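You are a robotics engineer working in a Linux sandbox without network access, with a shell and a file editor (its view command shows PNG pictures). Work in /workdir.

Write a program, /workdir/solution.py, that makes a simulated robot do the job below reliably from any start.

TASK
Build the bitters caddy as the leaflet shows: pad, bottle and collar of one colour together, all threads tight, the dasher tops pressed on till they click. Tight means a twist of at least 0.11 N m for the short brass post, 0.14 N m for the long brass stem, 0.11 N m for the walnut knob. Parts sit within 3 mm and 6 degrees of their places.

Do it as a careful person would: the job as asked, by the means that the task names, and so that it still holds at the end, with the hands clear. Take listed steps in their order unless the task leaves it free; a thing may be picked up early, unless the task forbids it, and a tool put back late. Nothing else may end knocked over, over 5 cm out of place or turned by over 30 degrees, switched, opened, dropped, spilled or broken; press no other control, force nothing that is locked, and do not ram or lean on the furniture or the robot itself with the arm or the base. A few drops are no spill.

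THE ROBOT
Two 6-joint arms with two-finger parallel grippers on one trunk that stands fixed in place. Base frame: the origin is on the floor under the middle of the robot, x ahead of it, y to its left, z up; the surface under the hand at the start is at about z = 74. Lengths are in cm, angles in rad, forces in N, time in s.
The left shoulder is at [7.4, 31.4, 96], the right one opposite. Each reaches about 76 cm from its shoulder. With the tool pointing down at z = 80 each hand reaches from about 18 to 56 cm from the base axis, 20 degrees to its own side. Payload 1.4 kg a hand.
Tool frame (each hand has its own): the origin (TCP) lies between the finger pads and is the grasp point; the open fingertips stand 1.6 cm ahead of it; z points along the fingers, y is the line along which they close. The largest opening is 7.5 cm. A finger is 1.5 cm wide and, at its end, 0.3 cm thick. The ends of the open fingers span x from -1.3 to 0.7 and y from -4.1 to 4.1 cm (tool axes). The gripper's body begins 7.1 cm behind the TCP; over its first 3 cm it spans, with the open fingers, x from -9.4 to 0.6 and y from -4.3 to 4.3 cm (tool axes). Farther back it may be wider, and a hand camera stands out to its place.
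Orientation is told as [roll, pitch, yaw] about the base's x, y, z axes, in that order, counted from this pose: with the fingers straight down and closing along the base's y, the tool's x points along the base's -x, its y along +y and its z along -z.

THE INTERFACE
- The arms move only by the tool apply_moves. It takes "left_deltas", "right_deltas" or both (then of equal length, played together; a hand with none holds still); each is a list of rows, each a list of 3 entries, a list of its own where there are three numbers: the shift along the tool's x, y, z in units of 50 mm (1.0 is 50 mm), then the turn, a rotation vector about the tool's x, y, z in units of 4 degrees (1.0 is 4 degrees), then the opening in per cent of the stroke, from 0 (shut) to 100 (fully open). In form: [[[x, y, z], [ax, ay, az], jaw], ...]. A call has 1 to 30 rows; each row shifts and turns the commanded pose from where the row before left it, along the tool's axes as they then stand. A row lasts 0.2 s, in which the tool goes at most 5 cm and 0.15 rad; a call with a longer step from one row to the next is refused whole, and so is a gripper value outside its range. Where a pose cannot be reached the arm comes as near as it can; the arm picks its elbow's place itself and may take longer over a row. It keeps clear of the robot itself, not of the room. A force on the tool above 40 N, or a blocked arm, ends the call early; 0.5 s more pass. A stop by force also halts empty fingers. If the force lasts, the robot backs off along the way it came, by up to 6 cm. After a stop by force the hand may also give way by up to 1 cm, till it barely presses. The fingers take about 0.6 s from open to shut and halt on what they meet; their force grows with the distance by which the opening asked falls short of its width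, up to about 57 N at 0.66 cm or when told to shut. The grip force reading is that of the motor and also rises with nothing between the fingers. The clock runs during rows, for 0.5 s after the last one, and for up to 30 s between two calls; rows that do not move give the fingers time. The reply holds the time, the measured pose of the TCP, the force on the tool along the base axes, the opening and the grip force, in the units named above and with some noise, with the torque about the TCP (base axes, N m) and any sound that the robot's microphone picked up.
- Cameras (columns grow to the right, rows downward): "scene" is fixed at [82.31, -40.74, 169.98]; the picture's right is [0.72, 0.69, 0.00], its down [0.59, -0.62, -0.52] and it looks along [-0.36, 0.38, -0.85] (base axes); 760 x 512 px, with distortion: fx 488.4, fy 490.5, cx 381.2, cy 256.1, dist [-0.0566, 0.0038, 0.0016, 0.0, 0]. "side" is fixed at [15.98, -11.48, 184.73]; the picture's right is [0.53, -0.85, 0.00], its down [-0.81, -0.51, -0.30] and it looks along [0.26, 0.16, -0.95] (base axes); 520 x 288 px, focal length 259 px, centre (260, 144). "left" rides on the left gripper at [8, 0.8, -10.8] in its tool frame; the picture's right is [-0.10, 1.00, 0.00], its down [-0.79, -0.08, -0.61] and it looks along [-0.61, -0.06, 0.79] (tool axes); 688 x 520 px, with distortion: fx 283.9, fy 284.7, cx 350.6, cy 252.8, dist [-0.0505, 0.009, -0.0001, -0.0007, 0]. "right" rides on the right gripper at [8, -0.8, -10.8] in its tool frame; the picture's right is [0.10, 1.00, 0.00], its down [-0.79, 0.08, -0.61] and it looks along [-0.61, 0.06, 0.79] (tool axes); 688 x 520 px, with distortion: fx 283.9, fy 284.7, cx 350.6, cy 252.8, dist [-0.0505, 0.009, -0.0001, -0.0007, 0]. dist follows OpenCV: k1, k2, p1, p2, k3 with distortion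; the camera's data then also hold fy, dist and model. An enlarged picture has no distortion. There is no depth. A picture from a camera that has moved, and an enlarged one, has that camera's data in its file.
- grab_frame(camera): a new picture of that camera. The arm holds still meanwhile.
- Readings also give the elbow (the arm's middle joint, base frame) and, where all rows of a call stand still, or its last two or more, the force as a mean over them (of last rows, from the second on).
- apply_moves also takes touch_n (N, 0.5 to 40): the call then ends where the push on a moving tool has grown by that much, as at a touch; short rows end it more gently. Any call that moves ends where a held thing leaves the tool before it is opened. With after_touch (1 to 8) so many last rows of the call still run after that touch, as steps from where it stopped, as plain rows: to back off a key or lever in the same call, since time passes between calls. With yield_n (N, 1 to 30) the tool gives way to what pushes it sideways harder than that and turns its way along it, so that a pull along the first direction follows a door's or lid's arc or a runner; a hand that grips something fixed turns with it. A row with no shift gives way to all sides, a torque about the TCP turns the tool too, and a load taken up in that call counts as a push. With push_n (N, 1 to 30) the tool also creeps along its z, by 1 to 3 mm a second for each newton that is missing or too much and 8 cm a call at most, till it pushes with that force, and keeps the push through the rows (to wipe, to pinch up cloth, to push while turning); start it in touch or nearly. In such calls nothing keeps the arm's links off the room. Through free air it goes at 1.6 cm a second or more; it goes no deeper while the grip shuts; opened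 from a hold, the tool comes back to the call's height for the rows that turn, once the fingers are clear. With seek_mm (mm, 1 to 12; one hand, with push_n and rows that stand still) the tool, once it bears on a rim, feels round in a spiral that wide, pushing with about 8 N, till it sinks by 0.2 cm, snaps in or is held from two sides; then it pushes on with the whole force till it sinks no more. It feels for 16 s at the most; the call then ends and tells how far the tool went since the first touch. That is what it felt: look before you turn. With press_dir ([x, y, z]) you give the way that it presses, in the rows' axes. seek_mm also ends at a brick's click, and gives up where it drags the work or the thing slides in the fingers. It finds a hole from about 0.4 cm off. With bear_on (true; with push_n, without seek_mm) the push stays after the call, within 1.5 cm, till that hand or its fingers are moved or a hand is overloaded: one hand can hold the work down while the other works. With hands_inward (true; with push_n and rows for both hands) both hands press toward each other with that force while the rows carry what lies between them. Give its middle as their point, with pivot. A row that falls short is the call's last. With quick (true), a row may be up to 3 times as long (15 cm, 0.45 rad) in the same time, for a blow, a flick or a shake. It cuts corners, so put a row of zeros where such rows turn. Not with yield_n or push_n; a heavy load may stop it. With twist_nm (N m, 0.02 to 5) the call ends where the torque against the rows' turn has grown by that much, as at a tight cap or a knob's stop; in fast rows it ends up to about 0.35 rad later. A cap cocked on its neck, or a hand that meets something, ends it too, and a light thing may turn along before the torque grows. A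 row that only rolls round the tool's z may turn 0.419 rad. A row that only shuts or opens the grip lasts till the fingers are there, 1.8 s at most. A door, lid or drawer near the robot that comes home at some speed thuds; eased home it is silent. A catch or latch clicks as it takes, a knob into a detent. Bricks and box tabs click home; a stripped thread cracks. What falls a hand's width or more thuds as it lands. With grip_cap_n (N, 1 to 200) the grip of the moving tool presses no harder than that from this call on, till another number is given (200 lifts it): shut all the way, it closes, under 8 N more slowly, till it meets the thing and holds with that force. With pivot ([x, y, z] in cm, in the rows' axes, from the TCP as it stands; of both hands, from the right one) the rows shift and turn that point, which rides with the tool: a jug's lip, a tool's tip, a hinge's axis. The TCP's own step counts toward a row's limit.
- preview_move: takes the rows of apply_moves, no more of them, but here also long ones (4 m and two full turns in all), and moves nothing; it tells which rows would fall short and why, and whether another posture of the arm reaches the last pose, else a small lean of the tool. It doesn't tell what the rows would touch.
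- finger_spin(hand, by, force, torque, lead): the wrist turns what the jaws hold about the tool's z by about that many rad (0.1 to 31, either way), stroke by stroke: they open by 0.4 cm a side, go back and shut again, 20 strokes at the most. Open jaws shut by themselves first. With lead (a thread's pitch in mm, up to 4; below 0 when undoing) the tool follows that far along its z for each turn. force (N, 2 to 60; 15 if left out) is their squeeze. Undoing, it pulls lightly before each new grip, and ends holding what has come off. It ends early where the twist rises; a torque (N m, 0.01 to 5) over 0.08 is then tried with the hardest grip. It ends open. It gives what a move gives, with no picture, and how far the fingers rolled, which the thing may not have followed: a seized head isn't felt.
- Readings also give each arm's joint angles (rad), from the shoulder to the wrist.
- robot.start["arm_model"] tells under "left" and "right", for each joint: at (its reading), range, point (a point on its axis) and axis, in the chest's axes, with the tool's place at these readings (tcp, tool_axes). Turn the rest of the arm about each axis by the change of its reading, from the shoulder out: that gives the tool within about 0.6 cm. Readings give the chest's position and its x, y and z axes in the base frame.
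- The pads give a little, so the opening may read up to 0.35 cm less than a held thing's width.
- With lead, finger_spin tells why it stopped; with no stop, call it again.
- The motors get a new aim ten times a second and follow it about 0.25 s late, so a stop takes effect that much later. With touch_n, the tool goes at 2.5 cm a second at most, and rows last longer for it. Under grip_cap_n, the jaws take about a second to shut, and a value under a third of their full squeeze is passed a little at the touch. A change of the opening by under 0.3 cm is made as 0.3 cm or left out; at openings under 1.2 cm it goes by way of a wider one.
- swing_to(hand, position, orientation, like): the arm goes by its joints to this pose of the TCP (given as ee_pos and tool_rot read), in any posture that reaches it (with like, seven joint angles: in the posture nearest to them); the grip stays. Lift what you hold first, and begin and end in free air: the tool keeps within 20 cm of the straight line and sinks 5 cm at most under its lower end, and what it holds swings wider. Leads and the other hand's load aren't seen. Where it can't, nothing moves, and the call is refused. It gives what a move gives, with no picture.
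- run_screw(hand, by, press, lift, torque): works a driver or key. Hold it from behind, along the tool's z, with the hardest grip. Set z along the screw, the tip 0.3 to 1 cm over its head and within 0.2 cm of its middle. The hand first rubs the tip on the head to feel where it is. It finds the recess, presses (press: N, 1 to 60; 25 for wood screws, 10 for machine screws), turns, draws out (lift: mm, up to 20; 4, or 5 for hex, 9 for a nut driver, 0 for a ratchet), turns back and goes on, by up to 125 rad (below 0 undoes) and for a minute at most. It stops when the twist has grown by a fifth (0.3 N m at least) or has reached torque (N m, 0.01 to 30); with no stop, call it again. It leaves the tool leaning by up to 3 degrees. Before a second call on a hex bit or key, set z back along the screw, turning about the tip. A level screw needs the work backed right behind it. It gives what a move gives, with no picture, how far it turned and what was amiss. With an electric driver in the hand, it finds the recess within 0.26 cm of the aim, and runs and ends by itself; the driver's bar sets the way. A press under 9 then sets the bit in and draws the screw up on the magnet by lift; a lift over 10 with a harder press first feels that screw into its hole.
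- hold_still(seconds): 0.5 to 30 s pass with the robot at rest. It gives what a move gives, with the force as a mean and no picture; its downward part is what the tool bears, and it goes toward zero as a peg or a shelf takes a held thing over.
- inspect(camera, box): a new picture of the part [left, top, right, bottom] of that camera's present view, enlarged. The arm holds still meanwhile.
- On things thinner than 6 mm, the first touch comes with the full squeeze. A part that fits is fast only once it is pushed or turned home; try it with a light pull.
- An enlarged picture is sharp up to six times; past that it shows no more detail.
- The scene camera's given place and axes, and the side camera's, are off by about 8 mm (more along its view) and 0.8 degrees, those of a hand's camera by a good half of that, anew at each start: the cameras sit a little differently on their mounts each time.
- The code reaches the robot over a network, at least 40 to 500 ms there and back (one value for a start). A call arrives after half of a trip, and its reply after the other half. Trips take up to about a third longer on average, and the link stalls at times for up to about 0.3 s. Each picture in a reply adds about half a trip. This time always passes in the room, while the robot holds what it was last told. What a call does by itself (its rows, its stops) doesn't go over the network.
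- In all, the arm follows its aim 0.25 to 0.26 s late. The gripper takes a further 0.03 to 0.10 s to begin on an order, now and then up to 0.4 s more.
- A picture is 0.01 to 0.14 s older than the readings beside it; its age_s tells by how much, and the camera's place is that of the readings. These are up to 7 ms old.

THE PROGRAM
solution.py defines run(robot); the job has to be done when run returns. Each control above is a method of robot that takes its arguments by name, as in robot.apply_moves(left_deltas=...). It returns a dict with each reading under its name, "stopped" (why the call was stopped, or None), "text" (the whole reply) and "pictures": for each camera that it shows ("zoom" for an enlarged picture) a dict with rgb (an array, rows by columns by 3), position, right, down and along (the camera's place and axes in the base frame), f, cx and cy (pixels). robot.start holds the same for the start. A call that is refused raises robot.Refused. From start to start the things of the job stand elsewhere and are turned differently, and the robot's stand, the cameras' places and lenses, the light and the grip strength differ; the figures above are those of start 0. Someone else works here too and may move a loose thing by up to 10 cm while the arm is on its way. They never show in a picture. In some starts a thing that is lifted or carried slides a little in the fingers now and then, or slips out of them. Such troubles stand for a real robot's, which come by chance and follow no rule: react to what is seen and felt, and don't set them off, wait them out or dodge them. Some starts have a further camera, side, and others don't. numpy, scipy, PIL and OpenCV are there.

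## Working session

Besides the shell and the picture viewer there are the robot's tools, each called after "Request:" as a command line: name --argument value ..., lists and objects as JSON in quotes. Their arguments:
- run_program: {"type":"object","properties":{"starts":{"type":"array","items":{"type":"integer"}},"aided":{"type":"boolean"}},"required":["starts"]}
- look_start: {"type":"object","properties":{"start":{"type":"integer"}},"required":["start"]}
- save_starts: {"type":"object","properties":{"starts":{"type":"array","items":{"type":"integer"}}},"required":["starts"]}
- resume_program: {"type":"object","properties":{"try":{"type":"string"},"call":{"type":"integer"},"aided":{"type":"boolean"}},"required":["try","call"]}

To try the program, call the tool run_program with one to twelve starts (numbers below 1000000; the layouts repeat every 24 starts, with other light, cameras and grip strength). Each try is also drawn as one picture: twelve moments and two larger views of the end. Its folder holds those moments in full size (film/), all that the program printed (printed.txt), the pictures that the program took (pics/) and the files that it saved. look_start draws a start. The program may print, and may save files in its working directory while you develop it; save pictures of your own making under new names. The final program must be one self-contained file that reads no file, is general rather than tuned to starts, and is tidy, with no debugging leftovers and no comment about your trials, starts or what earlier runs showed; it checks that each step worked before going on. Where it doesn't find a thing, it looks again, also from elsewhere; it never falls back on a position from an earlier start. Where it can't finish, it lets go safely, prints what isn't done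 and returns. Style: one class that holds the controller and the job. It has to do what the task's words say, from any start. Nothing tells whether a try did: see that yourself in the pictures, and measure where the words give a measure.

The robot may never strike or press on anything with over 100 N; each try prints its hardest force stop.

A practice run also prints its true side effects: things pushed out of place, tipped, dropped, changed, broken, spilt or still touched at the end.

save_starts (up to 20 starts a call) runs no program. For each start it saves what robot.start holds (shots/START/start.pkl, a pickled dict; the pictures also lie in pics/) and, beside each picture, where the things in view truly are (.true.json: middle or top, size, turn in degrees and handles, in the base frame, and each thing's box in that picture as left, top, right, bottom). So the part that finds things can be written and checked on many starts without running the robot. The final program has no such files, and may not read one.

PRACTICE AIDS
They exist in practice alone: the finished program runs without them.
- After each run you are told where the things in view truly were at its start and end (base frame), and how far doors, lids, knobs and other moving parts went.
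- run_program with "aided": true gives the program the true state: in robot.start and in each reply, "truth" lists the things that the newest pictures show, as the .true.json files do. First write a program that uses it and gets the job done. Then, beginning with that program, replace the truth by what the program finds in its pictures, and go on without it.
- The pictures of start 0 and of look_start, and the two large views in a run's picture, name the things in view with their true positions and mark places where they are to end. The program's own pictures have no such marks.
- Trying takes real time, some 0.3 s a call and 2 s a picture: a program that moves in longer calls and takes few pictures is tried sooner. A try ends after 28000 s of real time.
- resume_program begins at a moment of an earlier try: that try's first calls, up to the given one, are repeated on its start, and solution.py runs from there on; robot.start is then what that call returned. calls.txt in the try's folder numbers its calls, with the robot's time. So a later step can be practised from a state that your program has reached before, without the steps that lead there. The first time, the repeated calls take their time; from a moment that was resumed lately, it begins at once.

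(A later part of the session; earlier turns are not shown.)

```bash
cd /workdir; cat src/10_geometry.py src/20_models.py
```

```text
"""Builds the bitters caddy with two soft arms, guided by their hand cameras.

Lengths are in cm, angles in rad, and a pose is a 4 x 4 matrix. Every part is a solid model whose
edges are fitted to the pictures. The same models tell what hides what, and what would touch what.
"""
import itertools
from functools import lru_cache
from types import SimpleNamespace as Record

import cv2
import numpy as np
from numpy.linalg import inv, norm
from scipy.optimize import least_squares
from scipy.spatial import ConvexHull
from scipy.spatial.transform import Rotation

X, Y, Z = np.eye(3)
FINGERS_DOWN = np.diag([-1.0, 1.0, -1.0, 1.0])


def pose(at=(0, 0, 0), turn=(0, 0, 0)):
    """The pose, or poses, with this origin and rotation vector."""
    at, turn = np.broadcast_arrays(np.array(at, float), np.array(turn, float))
    result = np.tile(np.eye(4), at.shape[:-1] + (1, 1))
    result[..., :3, 3] = at
    result[..., :3, :3] = Rotation.from_rotvec(turn.reshape(-1, 3).copy()).as_matrix().reshape(at.shape + (3,))
    return result


def spin(axis, angles):
    return pose(turn=np.multiply.outer(angles, axis))


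def moved(frame, points):
    return np.asarray(points, float) @ frame[..., :3, :3].swapaxes(-1, -2) + frame[..., None, :3, 3]


def difference(start, end):
    """Shift and rotation vector, along the outer axes, that lead from one pose to another."""
    turn = end[..., :3, :3] @ start[..., :3, :3].swapaxes(-1, -2)
    shift = end[..., :3, 3] - start[..., :3, 3]
    return np.concatenate([shift, Rotation.from_matrix(turn.reshape(-1, 3, 3)).as_rotvec().reshape(shift.shape)], -1)


def stepped(start, steps):
    """The poses that these differences lead to."""
    return pose(start[:3, 3] + steps[..., :3], steps[..., 3:]) @ pose(-start[:3, 3]) @ start


def grid(*axes):
    return np.array(list(itertools.product(*axes)), float)


def lathe(*profile, at=(0, 0), sides=48):
    """Corners of a convex round piece, from its (radius, height) pairs."""
    angles = np.arange(sides) * 2 * np.pi / sides
    return np.array([(at[0] + r * np.cos(a), at[1] + r * np.sin(a), z) for r, z in profile for a in angles])


def along_edges(starts, ends, count):
    """Evenly spread points on a set of edges, and the edges' directions there."""
    lengths = norm(ends - starts, axis=1)
    total = np.cumsum(lengths)
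    marks = (np.arange(count) + 0.5) * total[-1] / count
    which = np.searchsorted(total, marks)
    ways = (ends - starts)[which] / lengths[which, None]
    return ends[which] - ways * (total[which] - marks)[:, None], ways


def solid(pieces, holes=()):
    """A model made of convex pieces less convex holes, each given by its corners."""
    planes, edges = [], []
    for number, corners in enumerate([*pieces, *holes]):
        hull = ConvexHull(corners)
        planes.append(np.unique(hull.equations.round(6), axis=0))
        face, corner = np.nonzero(hull.neighbors > np.arange(len(hull.neighbors))[:, None])
        found = np.stack([corners[hull.simplices[face, corner - 1]], corners[hull.simplices[face, corner - 2]],
                          hull.equations[face, :3], hull.equations[hull.neighbors[face, corner], :3]], 1)
        flatness = (found[:, 2] * found[:, 3]).sum(1)
        edges.append(found[flatness < (0.99999 if number < len(pieces) else 0.8)])
    skin = np.vstack(edges[:len(pieces)])
    cloud = np.vstack([along_edges(skin[:, 0], skin[:, 1], 233)[0], *(p[::1 + len(p) // 24] for p in pieces)])
    middle = (cloud.min(0) + cloud.max(0)) / 2
    return Record(pieces=planes[:len(pieces)], holes=planes[len(pieces):], edges=np.vstack(edges), cloud=cloud,
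                  middle=middle, radius=norm(cloud - middle, axis=1).max(), height=cloud[:, 2].max())


def hidden(shape, points, eye):
    """Which points the shape hides from the eye, all in the shape's own frame."""
    def inside(planes, margin):
        depth = points @ planes[:, :3].T + planes[:, 3] + margin
        rate = (eye - points) @ planes[:, :3].T + 1e-12
        return (np.where(rate < 0, -depth / rate, 0).max(1).clip(0), np.where(rate > 0, -depth / rate, 1).min(1))

    gaps = [inside(planes, -0.02) for planes in shape.holes]
    result = np.zeros(len(points), bool)
    for planes in shape.pieces:
        enter, leave = inside(planes, 0.015)
        blocked = enter < leave
        for begin, end in gaps:
            blocked &= (begin > enter) | (end < leave)
        result |= blocked
    return result


def outside(shape, points):
    """About how far the points lie outside the shape, leaving its holes out of account."""
    return np.min([(points @ planes[:, :3].T + planes[:, 3]).max(-1) for planes in shape.pieces], 0)


def project(shot, points):
    local = (points - shot.pose[:3, 3]) @ shot.pose[:3, :3]
    return local[..., :2] / local[..., 2:].clip(0.1) * shot.focus + shot.centre


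def sample(image, pixels):
    pixels = np.asarray(pixels, np.float32).reshape(len(pixels), -1, 2)
    return cv2.remap(image, pixels, None, cv2.INTER_LINEAR, borderMode=cv2.BORDER_CONSTANT)


def kinematics(chain, joints):
    """The tool's pose and Jacobian for one or many sets of joint angles."""
    angles = (np.asarray(joints) - chain.rest)[..., None, None]
    links = np.eye(4) + np.sin(angles) * chain.twists + (1 - np.cos(angles)) * (chain.twists @ chain.twists)
    frames = list(itertools.accumulate(np.moveaxis(links, -3, 0), np.matmul, initial=chain.foot))
    tool = frames[-1] @ chain.tool
    lines = np.stack(frames[1:], -3)[..., :3, :] @ chain.lines
    sweep = np.cross(lines[..., 0], tool[..., None, :3, 3] - lines[..., 1])
    return tool, np.concatenate([sweep, lines[..., 0]], -1).swapaxes(-1, -2)


def joints_for(chain, tools, joints, limits=(-9, 9)):
    """Joint angles for one or many tool poses, found from a guess, and whether they get there."""
    scale = np.array([1, 1, 1, 15, 15, 15])
    for _ in range(25):
        now, jacobian = kinematics(chain, joints)
        miss, jacobian = difference(now, tools) * scale, jacobian * scale[:, None]
        if abs(miss).max() < 1e-4:
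            break
        step = np.linalg.solve(jacobian.swapaxes(-1, -2) @ jacobian + 0.3 * np.eye(6),
                               jacobian.swapaxes(-1, -2) @ miss[..., None])[..., 0]
        joints = np.clip(joints + step / np.maximum(1, abs(step).max(-1, keepdims=True) / 0.4), *limits)
    return joints, norm(miss, axis=-1) < 0.02


def aimed(point, heading, lean, spot):
    """Tool poses that bring a spot of the tool to a point, leaning outward along a heading."""
    return pose(point) @ spin(Z, heading) @ spin(-Y, lean) @ FINGERS_DOWN @ pose(-np.asarray(spot))


TABLE, TRAY = 74.0, 74.5
WORK = np.array([31.0, 1.0])  # where the base is built on
POCKETS = {"blue": (-4.1, 4.1), "green": (4.1, 4.1), "red": (4.1, -4.1), "orange": (-4.1, -4.1)}
HUES = {"blue": (220, 25, 0.4), "green": (135, 35, 0.27), "red": (347, 17, 0.43), "orange": (24, 12, 0.6),
        "brass": (46, 14, 0.35)}
SHAPES = {
    "base": solid([grid([-7.5, 7.5], [-7.5, 7.5], [0.25, 2]), lathe((0.37, 2), (0.37, 2.73), (0.3, 2.8))],
                  [lathe((1.89, 1.22), (2.07, 2), at=at) for at in POCKETS.values()]),
    "plate": solid([grid([-7, 7], [-7, 7], [0, 0.4]), lathe((1, 0.4), (1, 1.8))],
                   [lathe((0.37, 0), (0.37, 1.8))] + [lathe((2.1, 0), (2.1, 0.4), at=at) for at in POCKETS.values()]),
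    "post": solid([lathe((0.93, 0), (0.93, 3.6)), lathe((0.3, 3.6), (0.3, 6.1), (0.22, 6.2))]),
    "stem": solid([lathe((0.93, 0), (0.93, 7)), lathe((0.3, 7), (0.3, 7.7), (0.22, 7.8))]),
    "knob": solid([lathe((1.6, 0), *((0.9 + 0.7 * np.cos(a), 1.9 + 0.7 * np.sin(a))
                                     for a in np.linspace(0, np.pi / 2, 7)))]),
    "bottle": solid([lathe((1.9, 0), (1.9, 7.2), (1.3, 8.6)), lathe((0.88, 8.6), (0.88, 10.8))],
                    [lathe((0.5, 9), (0.5, 10.8))]),
    "collar": solid([lathe((1.65, 0), (1.65, 1.1))], [lathe((1, 0), (1, 1.1))]),
    "dasher": solid([lathe((1.25, 0), (1.25, 1.4), (0.35, 1.9)), lathe((0.35, 1.9), (0.22, 3))]),
}


@lru_cache(maxsize=None)
def hand_shape(width, tips_only=False):
    """The gripper in its tool frame, at this opening."""
    def level(z, thick):
        return grid([0.65, max(-0.465 - 0.92 * (1.6 - z), -7.5)], [width / 2, width / 2 + thick], [z])

    def pair(*levels):
        return [np.vstack(levels) * [1, side, 1] for side in (1, -1)]

    if tips_only:
        return solid(pair(level(1.6, 0.27), level(0.2, 0.522)))
    fingers = pair(level(1.6, 0.27), level(-1.1, 0.755)) + pair(level(-1.1, 0.755), level(-4, 2), level(-7.1, 2.5))
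    camera = np.vstack([grid([6.5, 9.5], [-2.3, 2.3], [-9.5, -13.5]), grid([0], [-1.5, 1.5], [-13, -16])])
    shape = solid([*fingers, grid([-9.4, 0.65], [-4.3, 4.3], [-7.1, -26]), camera])
    shape.without_camera = Record(pieces=shape.pieces[:-1], holes=[], middle=shape.middle, radius=shape.radius)
    return shape


JOINTS = [0, 1, 3, 4, 5, 6]
PLAY = np.array([5, 12, 12, 9, 4, 7]) * 1e-3          # how far friction lets each joint lag behind its aim
STIFFNESS = np.array([80, 80, 80, 25, 10, 10]) * 100  # N cm per rad
STROKE = 7.5
```

```bash
cd /workdir; cat src/30_arm.py
```

```text
class CaddyBuilder:
    """The arms' controller, their sight, and the job."""

    def __init__(self, robot):
        self.robot = robot
        self.reply = robot.start
        self.left, self.right = self.arms = self.new_arm("left", 1), self.new_arm("right", -1)
        self.parts = []
        self.base = None
        self.stands = 0

    # ---- Arms ----

    def new_arm(self, name, side):
        start = self.robot.start
        model = {key: np.array(value, float) for key, value in start["arm_model"][name].items()}
        axes = model["axis"][JOINTS] / norm(model["axis"][JOINTS], axis=1, keepdims=True)
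        points = model["point"][JOINTS]
        twists = np.zeros((6, 4, 4))
        twists[:, :3, :3] = np.cross(np.eye(3), axes[:, None])
        twists[:, :3, 3] = np.cross(points, axes)
        read = Record(rest=model["at"][JOINTS], twists=twists, foot=pose(start["chest position"]),
                      lines=np.stack([np.c_[axes, np.zeros(6)], np.c_[points, np.ones(6)]], -1),
                      tool=pose(model["tcp"], Rotation.from_matrix(model["tool_axes"].T).as_rotvec()))
        limits = model["range"][JOINTS].T + [[0.08], [-0.08]]
        limits[0, 2] = 0.6  # the elbow stays bent
        picture = start["pictures"][name]
        arm = Record(name=name, side=side, read=read, true=read, limits=limits, lens=dict(picture, rgb=None),
                     size=picture["rgb"].shape[1::-1], shoulder=points[0] + start["chest position"],
                     command=self.read_pose(name), joints=read.rest, goal=read.rest, play=np.zeros(6),
                     bias=np.zeros(6), opening=STROKE, width=STROKE, held=None, adrift=False, views=[])
        arm.mount = arm.read_mount = arm.finger_mount = inv(arm.command) @ self.camera_pose(picture)
        return arm

    def read_pose(self, name):
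        turn = Rotation.from_euler("xyz", self.reply[name + "_tool_rot"]).as_rotvec()
        return pose(self.reply[name + "_ee_pos"], turn) @ FINGERS_DOWN

    def note(self, reply):
        self.reply = reply
        for arm in self.arms:
            guess = np.array(reply[arm.name + "_joint angles"])[JOINTS]
            arm.joints = joints_for(arm.read, self.read_pose(arm.name), guess)[0]
            arm.width = reply[arm.name + "_grip_width"]

    @staticmethod
    def tool(arm):
        """Where the tool truly is, as far as the calibration tells."""
        return kinematics(arm.true, arm.joints)[0]

    def reach(self, arm, tools, guess=None):
        if guess is None:
            way = tools[..., :2, 3] - arm.shoulder[:2]
            guess = np.tile([0, 0.5, 1.5, 0.9, np.pi / 2, 0], way.shape[:-1] + (1,))
            guess[..., 0] = np.arctan2(way[..., 1], way[..., 0]) * arm.read.lines[0, 2, 0]
        return joints_for(arm.true, tools, guess, arm.limits)

    def send(self, arm, aims, **options):
        """Leads the commanded pose through these joint angles, one row each."""
        tools = [arm.command]
        for tool in kinematics(arm.read, np.array(aims))[0]:
            step = difference(tools[-1], tool)
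            steps = np.linspace(0, step, 2 + int(max(norm(step[:3]) / 4.9, norm(step[3:]) / 0.145)))[1:]
            tools.extend(stepped(tools[-1], steps))
        del tools[0]
        for first in range(0, len(tools), 30):
            ends = tools[first:first + 30]
            steps = difference(np.eye(4), inv([arm.command, *ends[:-1]]) @ np.array(ends))
            rows = [[list(step[:3] / 5), list(step[3:] / np.radians(4)), 100 * arm.opening / STROKE]
                    for step in steps.round(7)]
            self.note(self.robot.apply_moves(**{arm.name + "_deltas": rows}, **options))
            arm.command = ends[-1]
            if self.reply["stopped"]:
                arm.command, arm.goal, arm.adrift = self.read_pose(arm.name), arm.joints, True
                return

    def follow(self, arm, path, force=(0, 0, 0), onset=1, **options):
        """Moves along joint angles, aiming ahead by the friction's lag and by the force wanted at the end."""
        push = kinematics(arm.true, path[-1])[1][:3].T @ force / STIFFNESS
        aims = []
        for number, goal in enumerate(path, 1):
            arm.play = np.clip(arm.play + 6 * (goal - arm.goal), -PLAY, PLAY)
            arm.goal = goal
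            aims.append(goal + arm.play + arm.bias + push * min(1, onset * number / len(path)))
        self.send(arm, aims, **options)

    @staticmethod
    def eased(arm, corners, speed):
        """Rows of joint angles through the corners, with a soft start and end."""
        dense = np.vstack([np.linspace(a, b, 9)[:-1] for a, b in zip(corners, corners[1:])] + [corners[-1]])
        tools = kinematics(arm.read, dense)[0]
        steps = difference(tools[:-1], tools[1:])
        efforts = np.max([norm(steps[:, :3], axis=1) / 4.2, norm(steps[:, 3:], axis=1) / 0.125,
                          abs(np.diff(dense, axis=0)).max(1) / 0.16], 0)
        marks = np.r_[0, np.cumsum(efforts + 1e-9)]
        count = int(1.5 * marks[-1] / speed) + 2
        times = np.arange(1, count + 1) / count
        return np.array([np.interp((3 - 2 * times) * times ** 2 * marks[-1], marks, joint) for joint in dense.T]).T

    def line(self, arm, tool, speed=0.4, **options):
        """Moves the tool straight to a pose."""
        start = kinematics(arm.true, arm.goal)[0]
        tools = stepped(start, np.linspace(0, difference(start, tool), 7))
        corners = self.reach(arm, tools, np.tile(arm.goal, (7, 1)))[0]
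        self.follow(arm, self.eased(arm, corners, speed), **options)

    def settle(self, arm, tolerance, spot=(0, 0, 1.6), tries=6):
        """Works a spot of the tool onto its goal, in free air."""
        for _ in range(tries):
            miss = (moved(kinematics(arm.true, arm.goal)[0], [spot]) - moved(self.tool(arm), [spot]))[0]
            if norm(miss * [1, 1, 0.5]) < tolerance:
                return True
            lag = arm.goal - arm.joints
            play = np.clip(arm.play + 6 * lag, -PLAY, PLAY)
            arm.bias += lag * np.clip(play * np.sign(lag) / PLAY, 0, 0.8)
            arm.play = play
            self.follow(arm, [arm.goal] * 2)
        return False

    def grip(self, arm, opening, force=200):
        arm.opening = min(opening, STROKE)
        still = [[0, 0, 0], [0, 0, 0], 100 * arm.opening / STROKE]
        self.note(self.robot.apply_moves(**{arm.name + "_deltas": [still] * 2}, grip_cap_n=force))

    def clearance(self, shape, frames, things, floor=TRAY):
        """For each of the shape's poses, about its distance from the things and the floor."""
        clouds = moved(frames, shape.cloud)
        least = np.minimum(clouds[..., 2].min(1) - floor, 3)
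        for thing in things:
            near = norm(clouds - moved(thing.pose, [thing.shape.middle]), axis=2).min(1) < thing.shape.radius + 6
            if near.any():
                least[near] = np.min([least[near], outside(thing.shape, moved(inv(thing.pose), clouds[near])).min(1),
                                      outside(shape, moved(inv(frames[near]) @ thing.pose, thing.shape.cloud)).min(1)], 0)
        return least

    def obstacles(self, arm, *ignored):
        """All that stands about, with the other hand and its load."""
        other = self.right if arm is self.left else self.left
        if other.held:
            other.held.pose = self.tool(other) @ other.grasp
        hand = Record(shape=hand_shape(round(other.width * 2) / 2), pose=self.tool(other))
        return [hand] + [part for part in self.parts if all(part is not one for one in (arm.held, *ignored))]

    def rate(self, arm, tools, opening, things, floor=TRAY):
        """Joint angles for each tool pose, and a cost: high for strain or little room, infinite where it can't be."""
        joints, reached = self.reach(arm, tools)
        costs = np.full(len(tools), np.inf)
        if reached.any():
            room = self.clearance(hand_shape(opening), tools[reached], things, floor)
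            strain = (8 * (1.05 - joints[:, 2]).clip(0) ** 2 + 0.1 * joints[:, 5] ** 2
                      + 0.5 * (joints[:, 4] - np.pi / 2) ** 2 + 3 * (abs(joints[:, 3]) - 1.2).clip(0) ** 2)
            costs[reached] = strain[reached] + 4 * (0.7 - room).clip(0) ** 2 + np.where(room < 0, np.inf, 0)
        return joints, costs

    def travel(self, arm, goal):
        """Goes to these joint angles by the lowest arch that keeps hand and load clear."""
        things = self.obstacles(arm)
        ways = []
        for rise, fall in sorted(grid(*[[0, 0.1, 0.22, 0.4]] * 2).tolist(), key=sum):
            raised = np.clip([arm.goal, goal] + np.outer([rise, fall], [0, -1, 0, 1, 0, 0]), *arm.limits)
            path = self.eased(arm, [arm.goal, *raised, goal], 1)
            tools = kinematics(arm.true, np.vstack([arm.goal, self.eased(arm, [arm.goal, *raised, goal], 0.6)]))[0]
            room = self.clearance(hand_shape(round(arm.width * 2) / 2), tools, things)
            if arm.held:
                room = np.minimum(room, self.clearance(arm.held.shape, tools @ arm.grasp, things))
            wanted = np.minimum(2, np.min([room[end] + 0.3 * norm(tools[:, :3, 3] - tools[end, :3, 3], axis=1)
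                                           for end in (0, -1)], 0) - 0.1)
            ways.append(((room - wanted).min(), path))
            if ways[-1][0] >= 0:
                break
        self.follow(arm, max(ways, key=lambda way: way[0])[1])

    def park(self, arm):
        self.travel(arm, self.reach(arm, aimed([24, 42 * arm.side, 99], 0.6 * arm.side, 0, Z))[0])
```

```bash
cd /workdir; cat src/40_sight.py src/50_setup.py
```

```text
    # ---- Sight ----

    @staticmethod
    def camera_pose(picture):
        axes = np.column_stack([picture["right"], picture["down"], picture["along"]])
        return pose(picture["position"], Rotation.from_matrix(axes).as_rotvec())

    def look(self, arm, points, margin):
        """An enlarged picture of these points, with a margin in cm, from the hand's camera."""
        lens = Record(pose=self.tool(arm) @ arm.mount, focus=arm.lens["f"], centre=[arm.lens["cx"], arm.lens["cy"]])
        pixels = project(lens, points)
        border = margin * lens.focus / norm(points.mean(0) - lens.pose[:3, 3])
        half = np.array(arm.size) * np.clip(((np.ptp(pixels, axis=0) / 2 + border) / arm.size).max(), 1 / 12, 0.5)
        middle = np.clip((pixels.min(0) + pixels.max(0)) / 2, half, arm.size - half)
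        box = np.r_[middle - half, middle + half].round().astype(int).tolist()
        picture = self.robot.inspect(camera=arm.name, box=box)["pictures"]["zoom"]
        arm.joints = joints_for(arm.read, self.camera_pose(picture) @ inv(arm.read_mount), arm.joints)[0]
        return Record(pose=self.tool(arm) @ arm.mount, focus=picture["f"], rgb=picture["rgb"], arm=arm,
                      centre=np.array([picture["cx"], picture["cy"]]) - 0.5, fields={},
                      image=cv2.GaussianBlur(picture["rgb"].astype(np.float32), (0, 0), 0.8),
                      hand=Record(shape=hand_shape(round(arm.width, 1)).without_camera, pose=self.tool(arm)))

    @staticmethod
    def tinted(shot, colour):
        hue, spread, saturation = HUES[colour]
        hsv = cv2.cvtColor(shot.image / 255, cv2.COLOR_RGB2HSV)
        return (abs((hsv[..., 0] - hue + 180) % 360 - 180) < spread) & (hsv[..., 1] > saturation) & (hsv[..., 2] > 0.1)

    @staticmethod
    def outline(shot, shape, frame, count, covers=()):
        """Points on the shape's edges that the picture should show, their pixels and the normals there."""
        eye = moved(inv(frame), [shot.pose[:3, 3]])[0]
        starts, ends, one, other = shape.edges.transpose(1, 0, 2)
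        facing = ((eye - starts) * one).sum(1) > 0, ((eye - starts) * other).sum(1) > 0
        shown = (facing[0] != facing[1]) | ((one * other).sum(1) < 0.93) & (facing[0] | (len(shape.holes) > 0))
        points, ways = along_edges(starts[shown], ends[shown], count)
        seen = ~hidden(shape, points, eye)
        points, ways = moved(frame, points[seen]), ways[seen] @ frame[:3, :3].T
        pixels = project(shot, points)
        seen = ((pixels > 4) & (pixels < np.array(shot.image.shape[1::-1]) - 5)).all(1)
        for cover in covers:
            local = moved(inv(cover.pose), np.vstack([points, shot.pose[:3, 3]]))
            rays = (local[:-1] - local[-1]) / norm(local[:-1] - local[-1], axis=1, keepdims=True)
            near = seen & (norm(np.cross(rays, cover.shape.middle - local[-1]), axis=1) < cover.shape.radius)
            seen[near] = ~hidden(cover.shape, local[:-1][near], local[-1])
        normals = (project(shot, points + 0.01 * ways) - pixels)[:, ::-1] * [1, -1]
        return points[seen], pixels[seen], normals[seen] / norm(normals[seen], axis=1, keepdims=True)

    def scan(self, shot, shape, frame, shifts, step, covers=()):
        """How well the shape's outline matches the picture's edges at each of these shifts."""
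        points, _, normals = self.outline(shot, shape, frame, 200, covers)
        if len(points) < 20:
            return np.zeros(len(shifts))
        blur = max(1, round(0.6 * step * shot.focus / norm(frame[:3, 3] - shot.pose[:3, 3])))
        if blur not in shot.fields:
            smooth = cv2.GaussianBlur(shot.image, (0, 0), blur)
            slopes = (cv2.Scharr(smooth, -1, 1, 0) + 1j * cv2.Scharr(smooth, -1, 0, 1)) * blur / 32
            field = (slopes ** 2).sum(2) / ((abs(slopes) ** 2).sum(2) + 30)
            shot.fields[blur] = np.dstack([field.real, field.imag]).astype(np.float32)
        doubled = (normals @ [1, 1j]) ** 2
        found = sample(shot.fields[blur], project(shot, points + shifts[:, None]))
        return (found[..., 0] @ doubled.real + found[..., 1] @ doubled.imag) / len(points)

    @staticmethod
    def edge_offsets(shot, pixels, normals, reach):
        """How far along each normal the likeliest edge lies, and how clear it is."""
        steps = np.arange(-reach - 1, reach + 1.01, 0.5)
        lines, sideways = pixels[:, None] + steps[:, None] * normals[:, None], (normals[:, ::-1] * [1, -1])[:, None]
        levels = np.mean([sample(shot.image, lines + side * sideways) for side in (-3, -1.5, 0, 1.5, 3)], 0)
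        slopes = norm(levels[:, 2:] - levels[:, :-2], axis=2)
        before, here, after, steps = slopes[:, :-2], slopes[:, 1:-1], slopes[:, 2:], steps[2:-2]
        clear = here ** 2 / (here ** 2 + 25) * (here >= before) * (here >= after)
        best = np.arange(len(pixels)), (clear * here ** 0.3 * np.exp(-0.8 * (steps / reach) ** 2)).argmax(1)
        fine = 0.25 * (before - after)[best] / np.minimum((before - 2 * here + after)[best], -1e-6)
        return steps[best[1]] + fine.clip(-0.25, 0.25), clear[best]

    def fit(self, shot, shape, frame, doubt, covers=(), about=None, start=None, reaches=(6, 4, 2.5, 1.5)):
        """The pose at which the shape's edges lie on the picture's, and the share of them that do.

        The frame is the pose expected, and doubt its six spreads, along the axes of the frame "about".
        """
        about = pose(frame[:3, 3]) if about is None else about
        change = np.zeros(6) if start is None else difference(np.eye(4), inv(about) @ start @ inv(frame) @ about)
        firmness = np.diag(np.array(doubt, float) ** -2)
        for reach in reaches:
            now = about @ pose(change[:3], change[3:]) @ inv(about) @ frame
            points, pixels, normals = self.outline(shot, shape, now, 500, covers)
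            if len(points) < 25:
                return frame, 0
            offsets, clear = self.edge_offsets(shot, pixels, normals, reach)
            nudged = change + 1e-4 * np.eye(6)
            nudged = moved(about @ pose(nudged[:, :3], nudged[:, 3:]) @ inv(about) @ frame @ inv(now), points)
            slopes = ((project(shot, nudged) - pixels) * normals).sum(2) / 1e-4
            step = np.zeros(6)
            for softness in np.geomspace(reach, max(0.4, reach / 5), 6):
                weighted = slopes * 0.5 * clear / (1 + ((offsets - step @ slopes) / softness) ** 2)
                step = np.linalg.solve(weighted @ slopes.T + firmness, weighted @ offsets - firmness @ change)
            change += step
        share = np.mean((abs(offsets - step @ slopes) < 0.9) * clear)
        return about @ pose(change[:3], change[3:]) @ inv(about) @ frame, share

    def locate(self, shot, shape, frame, span, doubt, covers=(), about=None, plane=None):
        """Like fit, after a search up to span away: across the view, or along the two axes of a plane."""
        step = max(span / 25, 2.5 * norm(frame[:3, 3] - shot.pose[:3, 3]) / shot.focus)
        shifts = grid(*[np.arange(-span, span + step / 2, step)] * 2) @ (shot.pose[:3, :2].T if plane is None else plane)
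        scores = self.scan(shot, shape, frame, shifts, step, covers) * (1 - 0.1 * (norm(shifts, axis=1) / span) ** 2)
        return self.fit(shot, shape, frame, doubt, covers, about, pose(shifts[scores.argmax()]) @ frame)

    def view(self, arm, point, distance, turn=0.0, lean=0.0, lowest=TRAY + 4):
        """Takes the camera to see a point clear of the fingers, as near to this turn and lean as can be."""
        extras = grid(np.arange(8) * 0.12, [0, 0.3, 0.6], [0, 0.12, 0.24])
        spots = arm.mount[:3, 3] + np.outer(distance * (1 - extras[:, 2]), [-0.27, 0, 0.963])
        tools = aimed(point, self.bearing(arm, point) + turn * (1 - extras[:, 1]), lean + extras[:, 0], spots)
        joints, costs = self.rate(arm, tools, STROKE, self.obstacles(arm), lowest)
        costs += extras @ [3, 3, 6]
        if np.isfinite(costs.min()):
            self.travel(arm, joints[costs.argmin()])
        return np.isfinite(costs.min())

    @staticmethod
    def bearing(arm, point):
        return np.arctan2(point[1] - arm.shoulder[1], point[0] - arm.shoulder[0])

    # ---- Calibration ----

    def sight_fingers(self, arm):
        """Finds where the camera sits on the hand from the fingertips in its picture."""
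        tips = hand_shape(round(arm.width, 2), True)
        shot = self.look(arm, moved(self.tool(arm), tips.cloud), 1.3)
        seen, share = max((self.locate(shot, tips, pose(shot.pose[:3, 2] * depth) @ shot.hand.pose, 1.3,
                                       [0.5] * 3 + [0.004] * 3) for depth in np.arange(-1, 1.1, 0.4)),
                          key=lambda found: found[1])
        if share > 0.3:
            arm.mount = arm.finger_mount = inv(seen) @ shot.pose
        return share > 0.3

    def pads_in(self, shot):
        """The base's rough pose from its blue, green and red pads, or None."""
        colours = list(POCKETS)[:3]
        pads = np.array([(*POCKETS[colour], 1.4) for colour in colours])
        corners = (pads - pads.mean(0)) @ [1, 1j, 0]
        spots = []
        for colour in colours:
            _, _, stats, middles = cv2.connectedComponentsWithStats(self.tinted(shot, colour).astype(np.uint8))
            spots.append([middles[n] for n in np.argsort(-stats[:, 4])[:7] if n and stats[n, 4] > 60])
        least, rough, chosen = 1, None, None
        for pixels in itertools.product(*spots):
            rays = np.c_[(pixels - shot.centre) / shot.focus, np.ones(3)] @ shot.pose[:3, :3].T
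            flat = (shot.pose[:3, 3] + rays * (TABLE + 1.4 - shot.pose[2, 3]) / rays[:, 2:]) @ [1, 1j, 0]
            ratios = (flat - flat.mean()) / corners
            misfit = ratios.std() / 0.25 + abs(abs(ratios.mean()) - 1) / 0.6
            if misfit < least:
                middle = flat.mean() - ratios.mean() * (pads.mean(0) @ [1, 1j, 0])
                least, chosen = misfit, pixels
                rough = pose([middle.real, middle.imag, TABLE], Z * np.angle(ratios.mean()))
        if rough is None:
            return None
        change = least_squares(lambda x: np.append(project(shot, moved(rough @ pose(x[:3], x[3:]), pads)) - chosen,
                                                   x[3:5] * 40), np.zeros(6)).x
        return rough @ pose(change[:3], change[3:])

    def sight_base(self, arm, point, distance, turn, lean, margin, lowest=TRAY + 6):
        """Looks for the empty base near a point, and keeps the view for the calibration."""
        if not self.view(arm, point, distance, turn, lean, lowest):
            return False
        shot = self.look(arm, point + grid([-7, 7], [-7, 7], [0]), margin)
        rough = self.pads_in(shot)
        if rough is None:
            return False
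        seen, share = self.fit(shot, SHAPES["base"], rough, [2] * 3 + [0.1] * 3, [shot.hand],
                               reaches=(14, 9, 6, 4, 2.5, 1.5))
        if share < 0.5:
            return False
        if self.base is None:
            self.base = Record(kind="base", colour=None, shape=SHAPES["base"], pose=seen, placed=True)
            self.parts.append(self.base)
        elif len(arm.views) > 2 and norm(difference(seen, self.base.pose) * [1, 1, 0, 0, 0, 15]) > 2:
            self.stands += 1
        arm.views.append((arm.joints, inv(shot.pose) @ seen, self.stands))
        self.calibrate()
        return True

    def calibrate(self):
        """Fits joint offsets, foot and camera of both arms, and the base's stands, to all views of the base."""
        spreads = np.r_[0.02, 0.02, 0.02, 0.06, 0.06, 0.06, 1, 1, 1, 0.008, 0.008, 0.008, 0.06, 0.06, 0.06]

        def model(arm, x):
            chain = Record(**vars(arm.read))
            chain.rest, chain.foot = chain.rest - x[:6], pose(x[6:9]) @ chain.foot
            return chain, pose(x[12:], x[9:12]) @ arm.finger_mount

        def stand(x):
            flat = x[30:].reshape(-1, 3)
            return pose(flat * [1, 1, 0] + TABLE * Z, flat * Z)

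        def misfits(x):
            rows = [x[:30] / np.tile(spreads, 2)]
            for arm, own in zip(self.arms, (x[:15], x[15:30])):
                chain, mount = model(arm, own)
                if arm.views:
                    joints, seen, stands = map(np.array, zip(*arm.views))
                    rows.append(difference(stand(x)[stands], kinematics(chain, joints)[0] @ mount @ seen)
                                / ([0.04] * 3 + [0.003] * 3))
            return np.concatenate(rows, axis=None)

        guess = np.zeros(33 + 3 * self.stands)
        for arm in self.arms:
            for joints, seen, number in arm.views:
                seen = kinematics(arm.true, joints)[0] @ arm.mount @ seen
                guess[30 + 3 * number:33 + 3 * number] = *seen[:2, 3], np.arctan2(seen[1, 0], seen[0, 0])
        result = least_squares(misfits, guess, loss="soft_l1", f_scale=2, x_scale="jac", max_nfev=25)
        for arm, own in zip(self.arms, (result.x[:15], result.x[15:30])):
            arm.true, arm.mount = model(arm, own)
        self.base.pose = stand(result.x)[-1]
        return result

    # ---- Getting ready ----

    def find_base(self, arm):
        near = [] if self.base is None else [self.base.pose[:2, 3]]
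        for at in [*near, (47, 6), (36, 0), (52, 18), (52, -8), (38, 15), (38, -15), (60, 5)]:
            if any(self.sight_base(arm, np.r_[at, TABLE + 2], 36, turn, 0.15, 20, TABLE + 14) for turn in (0, 0.5)):
                return
        raise RuntimeError("the base isn't to be found")

    def get_to_know(self, arm, views):
        """Calibrates an arm on the base from these (distance, turn, lean) views."""
        self.park(self.right if arm is self.left else self.left)
        if not arm.views:
            for at, opening in (((30, 17), 4), ((30, 17), 6), ((24, 25), 3), ((35, 8), 5)):
                self.travel(arm, self.reach(arm, aimed([at[0], at[1] * arm.side, 93], -0.5 * arm.side, 0, Z))[0])
                self.grip(arm, opening)
                if self.sight_fingers(arm):
                    break
            self.grip(arm, STROKE)
        self.find_base(arm)
        for distance, turn, lean in views:
            self.sight_base(arm, self.base.pose[:3, 3] + 2 * Z, distance, turn, lean, 3 if len(arm.views) > 1 else 6)

    def slide_base(self, arm):
        """Pinches the wall between two pockets and slides the base to where both hands can work upright."""
        yaw = np.arctan2(self.base.pose[1, 0], self.base.pose[0, 0])
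        target = pose([*WORK, TABLE], Z * (yaw - yaw % (np.pi / 2) + np.pi / 4))
        walls, headings, leans = grid(np.arange(4) * np.pi / 2, [0, np.pi], np.arange(7) * 0.1).T
        holds = spin(Z, walls) @ aimed([-4.1, 0, 1.3], headings, leans, [0.35, 0, 1.6])
        things = self.obstacles(arm, self.base)
        joints, costs = self.rate(arm, pose(3 * Z) @ self.base.pose @ holds, STROKE, things)
        best = np.argmin(costs + self.rate(arm, target @ holds, STROKE, things)[1] + leans)
        self.travel(arm, joints[best])
        self.settle(arm, 0.2)
        self.line(arm, self.base.pose @ holds[best])
        self.settle(arm, 0.1, tries=2)
        self.grip(arm, 0)
        end = target @ holds[best]
        for _ in range(3):
            way = difference(self.tool(arm), end)[:3]
            if not 3.5 < arm.width < 4.8 or norm(way) < 1:
                break
            self.line(arm, end, 0.2, force=8 * way / norm(way), onset=4)
            arm.goal = arm.joints
        self.follow(arm, [arm.goal] * 3)
        if arm.width > 3.5:
            self.base.pose = self.tool(arm) @ inv(holds[best])
        self.grip(arm, STROKE)
        self.line(arm, pose(3 * Z) @ self.tool(arm))

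    def prepare(self):
        self.get_to_know(self.left, [(28, 0.6, 0.3), (28, -0.6, 0.5)])
        for _ in range(4):
            if norm(self.base.pose[:2, 3] - WORK) < 2.5:
                break
            self.slide_base(self.left)
            self.find_base(self.left)
        views = [(25, 0, 0), (27, 1.3, 0), (27, -1.3, 0), (24, 0, 0.65), (24, 0.7, 0.35), (24, -0.7, 0.35)]
        for arm in self.arms:
            self.get_to_know(arm, views)
```

```bash
cd /workdir; cat dev/harness.py dev/ed.py dev/show.py dev/build.py; cat solution.py; cat tmp/fitdev.py tmp/prof.py
```

```text
import sys,pickle,os,time,traceback,glob
sys.path.insert(0,'/workdir/dev')
os.environ.setdefault('OMP_NUM_THREADS','1'); os.environ.setdefault('OPENBLAS_NUM_THREADS','1')
import caddy
from caddy import *
cv2.setNumThreads(1)
np.set_printoptions(precision=3, suppress=True, linewidth=200)
class Tap:
    def __init__(s,robot,n=0): s._r=robot; s.n=n; s.start=robot.start; s.Refused=robot.Refused; s.truth=robot.start.get('truth'); s.log=[]
    def __getattr__(s,k):
        f=getattr(s._r,k)
        def g(**a):
            r=f(**a); s.n+=1
            if r.get('truth'): s.truth=r['truth']
            if r.get('stopped'): print(f'[{s.n}] STOPPED',r['stopped'][:200])
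            extra=[l for l in r['text'].split('\n') if not l.startswith(('left','right','chest','time')) and l.strip()] if 'time' in r else []
            if extra and not r.get('stopped'): print(f'[{s.n}]',' | '.join(extra)[:300])
            if 'time' in r:
                h=a.get('hand') or ('left' if 'left_deltas' in a else 'right')
                with open('trace.txt','a') as o: print(s.n,k[:5],h[0],len(a.get(h+'_deltas',[])),'t',r['time'],r[h+'_ee_pos'],r[h+'_tool_rot'],'w',r[h+'_grip_width'],r[h+'_grasp_force'],'F',r.get(h+'_mean force',r[h+'_contact_force']),r[h+'_moment'],*extra,file=o)
            return r
        return g
def vec(T): return np.r_[T[:3,3],np.degrees(Rotation.from_matrix(T[:3,:3]).as_rotvec())]
def dif(A,B): d=difference(A,B); return np.r_[d[:3],np.degrees(d[3:])]
class Dev(CaddyBuilder):
    DRAW=True; KEEP=False
    def __init__(s,robot,state=None):
        if state:
            run,call=state; f=glob.glob(f'/workdir/runs/{run:03d}_*/state_{call}.pkl')[0]
            s.__dict__.update(pickle.load(open(f,'rb'))); s.robot=Tap(robot,call)
            for p in s.parts: p.shape=SHAPES[p.kind]
        else: super().__init__(Tap(robot))
        s._drawn={}
    def say(s,*a):
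        with open('log.txt','a') as o: print(f'[{s.robot.n}]',*a,file=o)
    def mark(s,name=''):
        d={k:v for k,v in s.__dict__.items() if k not in('robot','_drawn')}; d['reply']=dict(s.reply,pictures=None)
        pickle.dump(d,open(f'state_{s.robot.n}.pkl','wb')); s.say('=====',name,f't={s.reply["time"]:.0f} cpu={time.process_time():.0f}')
    def look(s,*a,**k):
        sh=super().look(*a,**k); sh.n=s.robot.n
        pickle.dump(dict(pose=sh.pose,focus=sh.focus,centre=sh.centre,hand=sh.hand.pose,width=sh.arm.width,arm=sh.arm.name,joints=sh.arm.joints),open(f'shot_{sh.n}.pkl','wb')); return sh
    def fit(s,shot,shape,frame,doubt,covers=(),*a,**k):
        T,share=super().fit(shot,shape,frame,doubt,covers,*a,**k)
        if s.DRAW and share>.15:
            if shot.n not in s._drawn: s._drawn={shot.n:(255*(shot.rgb/255.)**.7).astype(np.uint8)}
            im=s._drawn[shot.n]; P,uv,n=s.outline(shot,shape,T,250,covers)
            if len(uv):
                for u in uv: cv2.circle(im,tuple(np.round(u*16).astype(int).tolist()),14,(255,0,255),-1,cv2.LINE_AA,4)
                cv2.putText(im,f'{share:.2f}',tuple(np.clip(uv.min(0),15,480).astype(int).tolist()),0,.5,(255,255,0),1)
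            cv2.imwrite(f'fit_{shot.n:04d}.jpg',im[...,::-1])
        return T,share
    def true(s,name): return [t for t in s.robot.truth if name in t['name']]
def raw_file(d,n):
    ns=sorted(int(f.split('_')[-1][:-4]) for f in glob.glob(d+'/shot_*.pkl')); ps=sorted(glob.glob(d+'/pics/*_zoom.png'),key=lambda f:int(os.path.basename(f).split('_')[0]))
    return ps[ns.index(n)-len(ns)] if n in ns else None
def load_shot(run,n):
    d=glob.glob(f'/workdir/runs/{run:03d}_*')[0] if isinstance(run,int) else run
    m=pickle.load(open(f'{d}/shot_{n}.pkl','rb')); rgb=cv2.imread(raw_file(d,n))[...,::-1].copy()
    return Record(pose=m['pose'],focus=m['focus'],centre=m['centre'],rgb=rgb,image=cv2.GaussianBlur(rgb.astype(np.float32),(0,0),.8),fields={},n=n,width=m['width'],joints=m['joints'],armname=m['arm'],
                  hand=Record(shape=hand_shape(round(m['width'],1)).without_camera,pose=m['hand']))
def _cal(s):
    s._cal=CaddyBuilder.calibrate(s); return s._cal
Dev.calibrate=_cal
def _settle(s,arm,tol,spot=(0,0,1.6),tries=6):
    n=s.robot.n; e=lambda:(moved(kinematics(arm.true,arm.goal)[0],[spot])-moved(s.tool(arm),[spot]))[0]*10
    e0=e(); r=CaddyBuilder.settle(s,arm,tol,spot,tries)
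    if getattr(s,'VS',0): s.say('settle',e0.round(1),'->',e().round(1),s.robot.n-n,'bias',(arm.bias*1e3).round(0))
    return r
Dev.settle=_settle
def report_cal(s):
    print=s.say; r=s._cal; print((r.x[:30].reshape(2,15)*np.r_[[57.3]*6,1,1,1,[57.3]*3,1,1,1]).round(2)); f=r.fun[30:].reshape(-1,6)*([.4]*3+[.172]*3); print('views',[len(a.views) for a in s.arms],'rms',f.std(0).round(2),'max',abs(f).max(0).round(2),'base',vec(s.base.pose))
import os
def P(f): return f if f.startswith('/') else '/workdir/src/'+f
def sub(f,a,b):
    f=P(f); s=open(f).read(); assert s.count(a)>=1,(f,a); open(f,'w').write(s.replace(a,b,1))
def between(f,a,b,new):
    f=P(f); s=open(f).read(); i=s.index(a); j=s.index(b,i+1) if b else len(s); open(f,'w').write(s[:i]+new+s[j:])
def build(): os.system('python3 /workdir/dev/build.py')
import sys,glob,os
from sheet import sheet
from harness import raw_file
run=sorted(glob.glob(f'/workdir/runs/{int(sys.argv[1].split(":")[0]):03d}_start'+(sys.argv[1].split(':')[1] if ':' in sys.argv[1] else '*')))[0]
fs=[]
for a in sys.argv[4:]:
    raw=a.endswith('r'); lo,_,hi=a.rstrip('r').partition('-')
    for n in range(int(lo),int(hi or lo)+1):
        f=f'{run}/fit_{n:04d}.jpg'
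        fs+=[f] if os.path.exists(f) and not raw else [x for x in [raw_file(run,n)] if x]
names=[os.path.basename(f) for f in fs]; print(names)
sheet(fs,cols=int(sys.argv[2]),w=int(sys.argv[3]))
import glob
def build():
    s=''.join(open(f).read() for f in sorted(glob.glob('/workdir/src/*.py')))
    return s
if __name__=='__main__':
    open('/workdir/dev/caddy.py','w').write(build())
import sys; sys.path.insert(0,'/workdir/dev')
from harness import *
def run(robot):
    d=Dev(robot); arm=d.left; d.park(d.right); rng=np.random.default_rng(0)
    T0=aimed([31,3,84],-.8,0,Z); q0=d.reach(arm,T0)[0]; d.travel(arm,q0)
    D=np.array([3,13,10,5,7,7])*1e-3
    up=d.reach(arm,pose(Z)@T0)[0]-q0; d.say('up',up*1e3)
    def dither(q,a0,a1,n,per):
        s=[1,1,-1,1,1,1]
        d.send(arm,[q+D*s*a*(-1)**(k//per) for k,a in enumerate(np.linspace(a0,a1,n))]+[q]*2)
    def approach(q,k,n):
        off=np.sign(up)*D*k; off[1:4]=up[1:4]*k/2.5; off[[0,4,5]]=D[[0,4,5]]*k
        d.send(arm,[q+off*1.0]*2+[q+off*(1-t)**2 for t in np.arange(1,n+1)/n])
    def desc(q,a,n):
        s=[1,1,-1,1,1,1]
        d.send(arm,[q+up]*2+[q+up*(1-t)+D*s*a*(-1)**k*min(1,3*(1-t)) for k,t in enumerate(np.arange(1,n+1)/n)]+[q])
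    M={'dith 3,0,16,1':lambda q:dither(q,3,0,16,1),'dith 2,.5,24,2':lambda q:dither(q,2,.5,24,2),'dith 2,.7,12,1':lambda q:dither(q,2,.7,12,1),'dith 5,0,26,1':lambda q:dither(q,5,0,26,1),
       'app 4,3':lambda q:approach(q,4,3),'app 4,10':lambda q:approach(q,4,10),'app 8,5':lambda q:approach(q,8,5),'desc 1.5':lambda q:desc(q,1.5,14),'desc 0':lambda q:desc(q,0,8)}
    for name,f in M.items():
        E=[];Q=[]
        for i in range(9):
            T=pose(rng.normal(0,.15,3))@T0; q=d.reach(arm,T,q0)[0]; f(q); E.append(difference(T,d.tool(arm))[:3]*10); Q.append((arm.joints-q)*1e3)
        d.say(f'{name:16s} mm mean',np.mean(E,0).round(1),'sd',np.std(E,0).round(2),'mrad',np.mean(Q,0).round(0),np.std(Q,0).round(1))
import sys; sys.path.insert(0,'/workdir/dev')
from harness import *
from sheet import sheet
np.set_printoptions(precision=3, suppress=True, linewidth=200)
def mkshot(pic,T=None,off=.5):
    if T is None:
        T=pose(pic['position'],Rotation.from_matrix(np.c_[pic['right'],pic['down'],pic['along']]).as_rotvec())
    return Record(rgb=pic['rgb'],image=cv2.GaussianBlur(pic['rgb'].astype(np.float32),(0,0),.7),pose=T,dist=pic.get('dist',np.zeros(5)),focus=np.array([pic['f'],pic.get('fy',pic['f'])]),centre=np.array([pic['cx'],pic['cy']])-off)
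def outline(shot,shape,T,count,others=()):
    eye=moved(inv(T),[shot.pose[:3,3]])[0]
    a,b,n1,n2=shape.edges.transpose(1,0,2)
    keep=(((eye-a)*n1).sum(1)*((eye-a)*n2).sum(1)<0)|((n1*n2).sum(1)<.9)
    P,W=along_edges(a[keep],b[keep],count)
    ok=~hidden(shape,P,eye)
    uv=project(shot,moved(T,P)); t=project(shot,moved(T,P+.01*W))-uv; n=t[:,::-1]*[1,-1]/norm(t,axis=1)[:,None]
    ok&=((uv>4)&(uv<np.array(shot.image.shape[1::-1])-5)).all(1)
    return P[ok],uv[ok],n[ok]
def search(shot,uv,n,reach):
    t=np.arange(-reach-1,reach+1.01,.5); P=uv[:,None]+t[:,None]*n[:,None]; tg=(n[:,::-1]*[1,-1])[:,None]
    S=sum(sample(shot.image,P+o*tg) for o in(-3,-1.5,0,1.5,3))/5
    G=norm(S[:,2:]-S[:,:-2],axis=2); t=t[1:-1]
    pk=(G[:,1:-1]>=G[:,2:])&(G[:,1:-1]>=G[:,:-2]); W=(G/(G+8))[:,1:-1]*pk*np.exp(-.5*(t[1:-1]/reach/.8)**2); i=W.argmax(1)+1; k=np.arange(len(uv))
    a,b,c=G[k,i-1],G[k,i],G[k,i+1]
    return t[i]+.25*np.clip((a-c)/np.minimum(a-2*b+c,-1e-6),-1,1),b*(W.max(1)>0)
def draw(shot,shape,T,gamma=.6,count=700):
    im=cv2.resize((255*(shot.rgb/255.)**gamma).astype(np.uint8),None,fx=2,fy=2,interpolation=cv2.INTER_CUBIC)
    for u in outline(shot,shape,T,count)[1]: cv2.circle(im,tuple(np.round((u*2+.5)*16).astype(int)),20,(255,0,255),-1,cv2.LINE_AA,4)
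    return im
def bundle(shots,make,place,x0,sig,reaches=(8,5,3,2,1.5,1.5),count=900,eps=1e-3,verbose=True):
    """make(x,i)->shape ; place(x,i)->pose ; parameters x with prior sig"""
    from scipy.spatial import cKDTree
    x=np.array(x0,float); x0=x.copy(); sig=np.array(sig,float)
    for reach in reaches:
        obs=[]
        for i,s in enumerate(shots):
            P,uv,n=outline(s,make(x,i),place(x,i),count); off,g=search(s,uv,n,reach); obs.append((P,uv,n,off,g/(g+8)*(g>3)))
        Jm=[]
        for j in range(len(x)):
            d=min(eps,sig[j]); y=x.copy(); y[j]+=d; col=[]
            for i,(s,(P,uv,n,off,w)) in enumerate(zip(shots,obs)):
                sh=make(y,i)
                if sh is make(x,i): Q=P
                else:
                    a,b=sh.edges[:,0],sh.edges[:,1]; e=b-a; tt=(((P[:,None]-a)*e).sum(2)/(e*e).sum(1)).clip(0,1); C=a+tt[...,None]*e
                    Q=C[np.arange(len(P)),norm(C-P[:,None],axis=2).argmin(1)]
                col.append(((project(s,moved(place(y,i),Q))-uv)*n).sum(1)/d)
            Jm.append(np.concatenate(col))
        Jm=np.array(Jm).T; off=np.concatenate([o[3] for o in obs]); w0=np.concatenate([o[4] for o in obs]); dx=np.zeros(len(x))
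        for it in range(8):
            w=w0/(1+((off-Jm@dx)/max(.4,reach/4))**2)
            H=Jm.T@(w[:,None]*Jm)+np.diag(sig**-2.); dx=np.linalg.solve(H,Jm.T@(w*off)-(x-x0)/sig**2)
        x+=dx
    if verbose: print('support',[round(float(((abs(o[3])<.7)&(o[4]>.3)).mean()),2) for o in obs])
    return x,np.sqrt(np.diag(inv(H)))
exec(open('/workdir/tmp/fitdev.py').read())
DATA={}
for st,cuts in((10,None),(13,None)):
    run=f'/workdir/runs/014_start{st}'; f=sorted(glob.glob(run+'/state_*.pkl'))[0]
    d=Dev.__new__(Dev); d.__dict__.update(pickle.load(open(f,'rb'))); d.say=print
    n=0; last=None; V=[]
    for j,s,_ in d.left.views:
        p=(kinematics(d.left.read,j)[0]@d.left.mount@s)[:2,3]
        if last is not None and norm(p-last)>1.5: n+=1
        last=p; V.append((j,s,n))
    d.left.views=V; d.right.views=[(j,s,n) for j,s,_ in d.right.views]; d.stands=n; print([v[2] for v in V])
    d.calibrate(); report_cal(d)
    for k,name,t in pickle.load(open(run+'/tags.pkl','rb')):
        sh=load_shot(run,k); arm=getattr(d,sh.armname); sh.hand.pose=kinematics(arm.true,sh.joints)[0]; sh.pose=sh.hand.pose@arm.mount
        DATA.setdefault(name.split()[-1],[]).append((sh,t,st))
pickle.dump(DATA,open('tmp/prof.pkl','wb'))
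B=CaddyBuilder.__new__(CaddyBuilder); ims=[]
for name,kind in(('post','post'),('stem','stem'),('knob','knob'),('gallery','plate'),('bitters','bottle'),('neck','collar'),('dasher','dasher')):
    for sh,t,st in DATA[name]:
        T0=pose([*t['centre'][:2],t['foot_top_z'][0]],Z*np.radians(t['yaw']))
        T,s=B.locate(sh,SHAPES[kind],T0,1.5,[1,1,.3,.005,.005,.05],[sh.hand],plane=np.eye(3)[:2]); print(kind,st,dif(T0,T).round(2),round(s,2))
```

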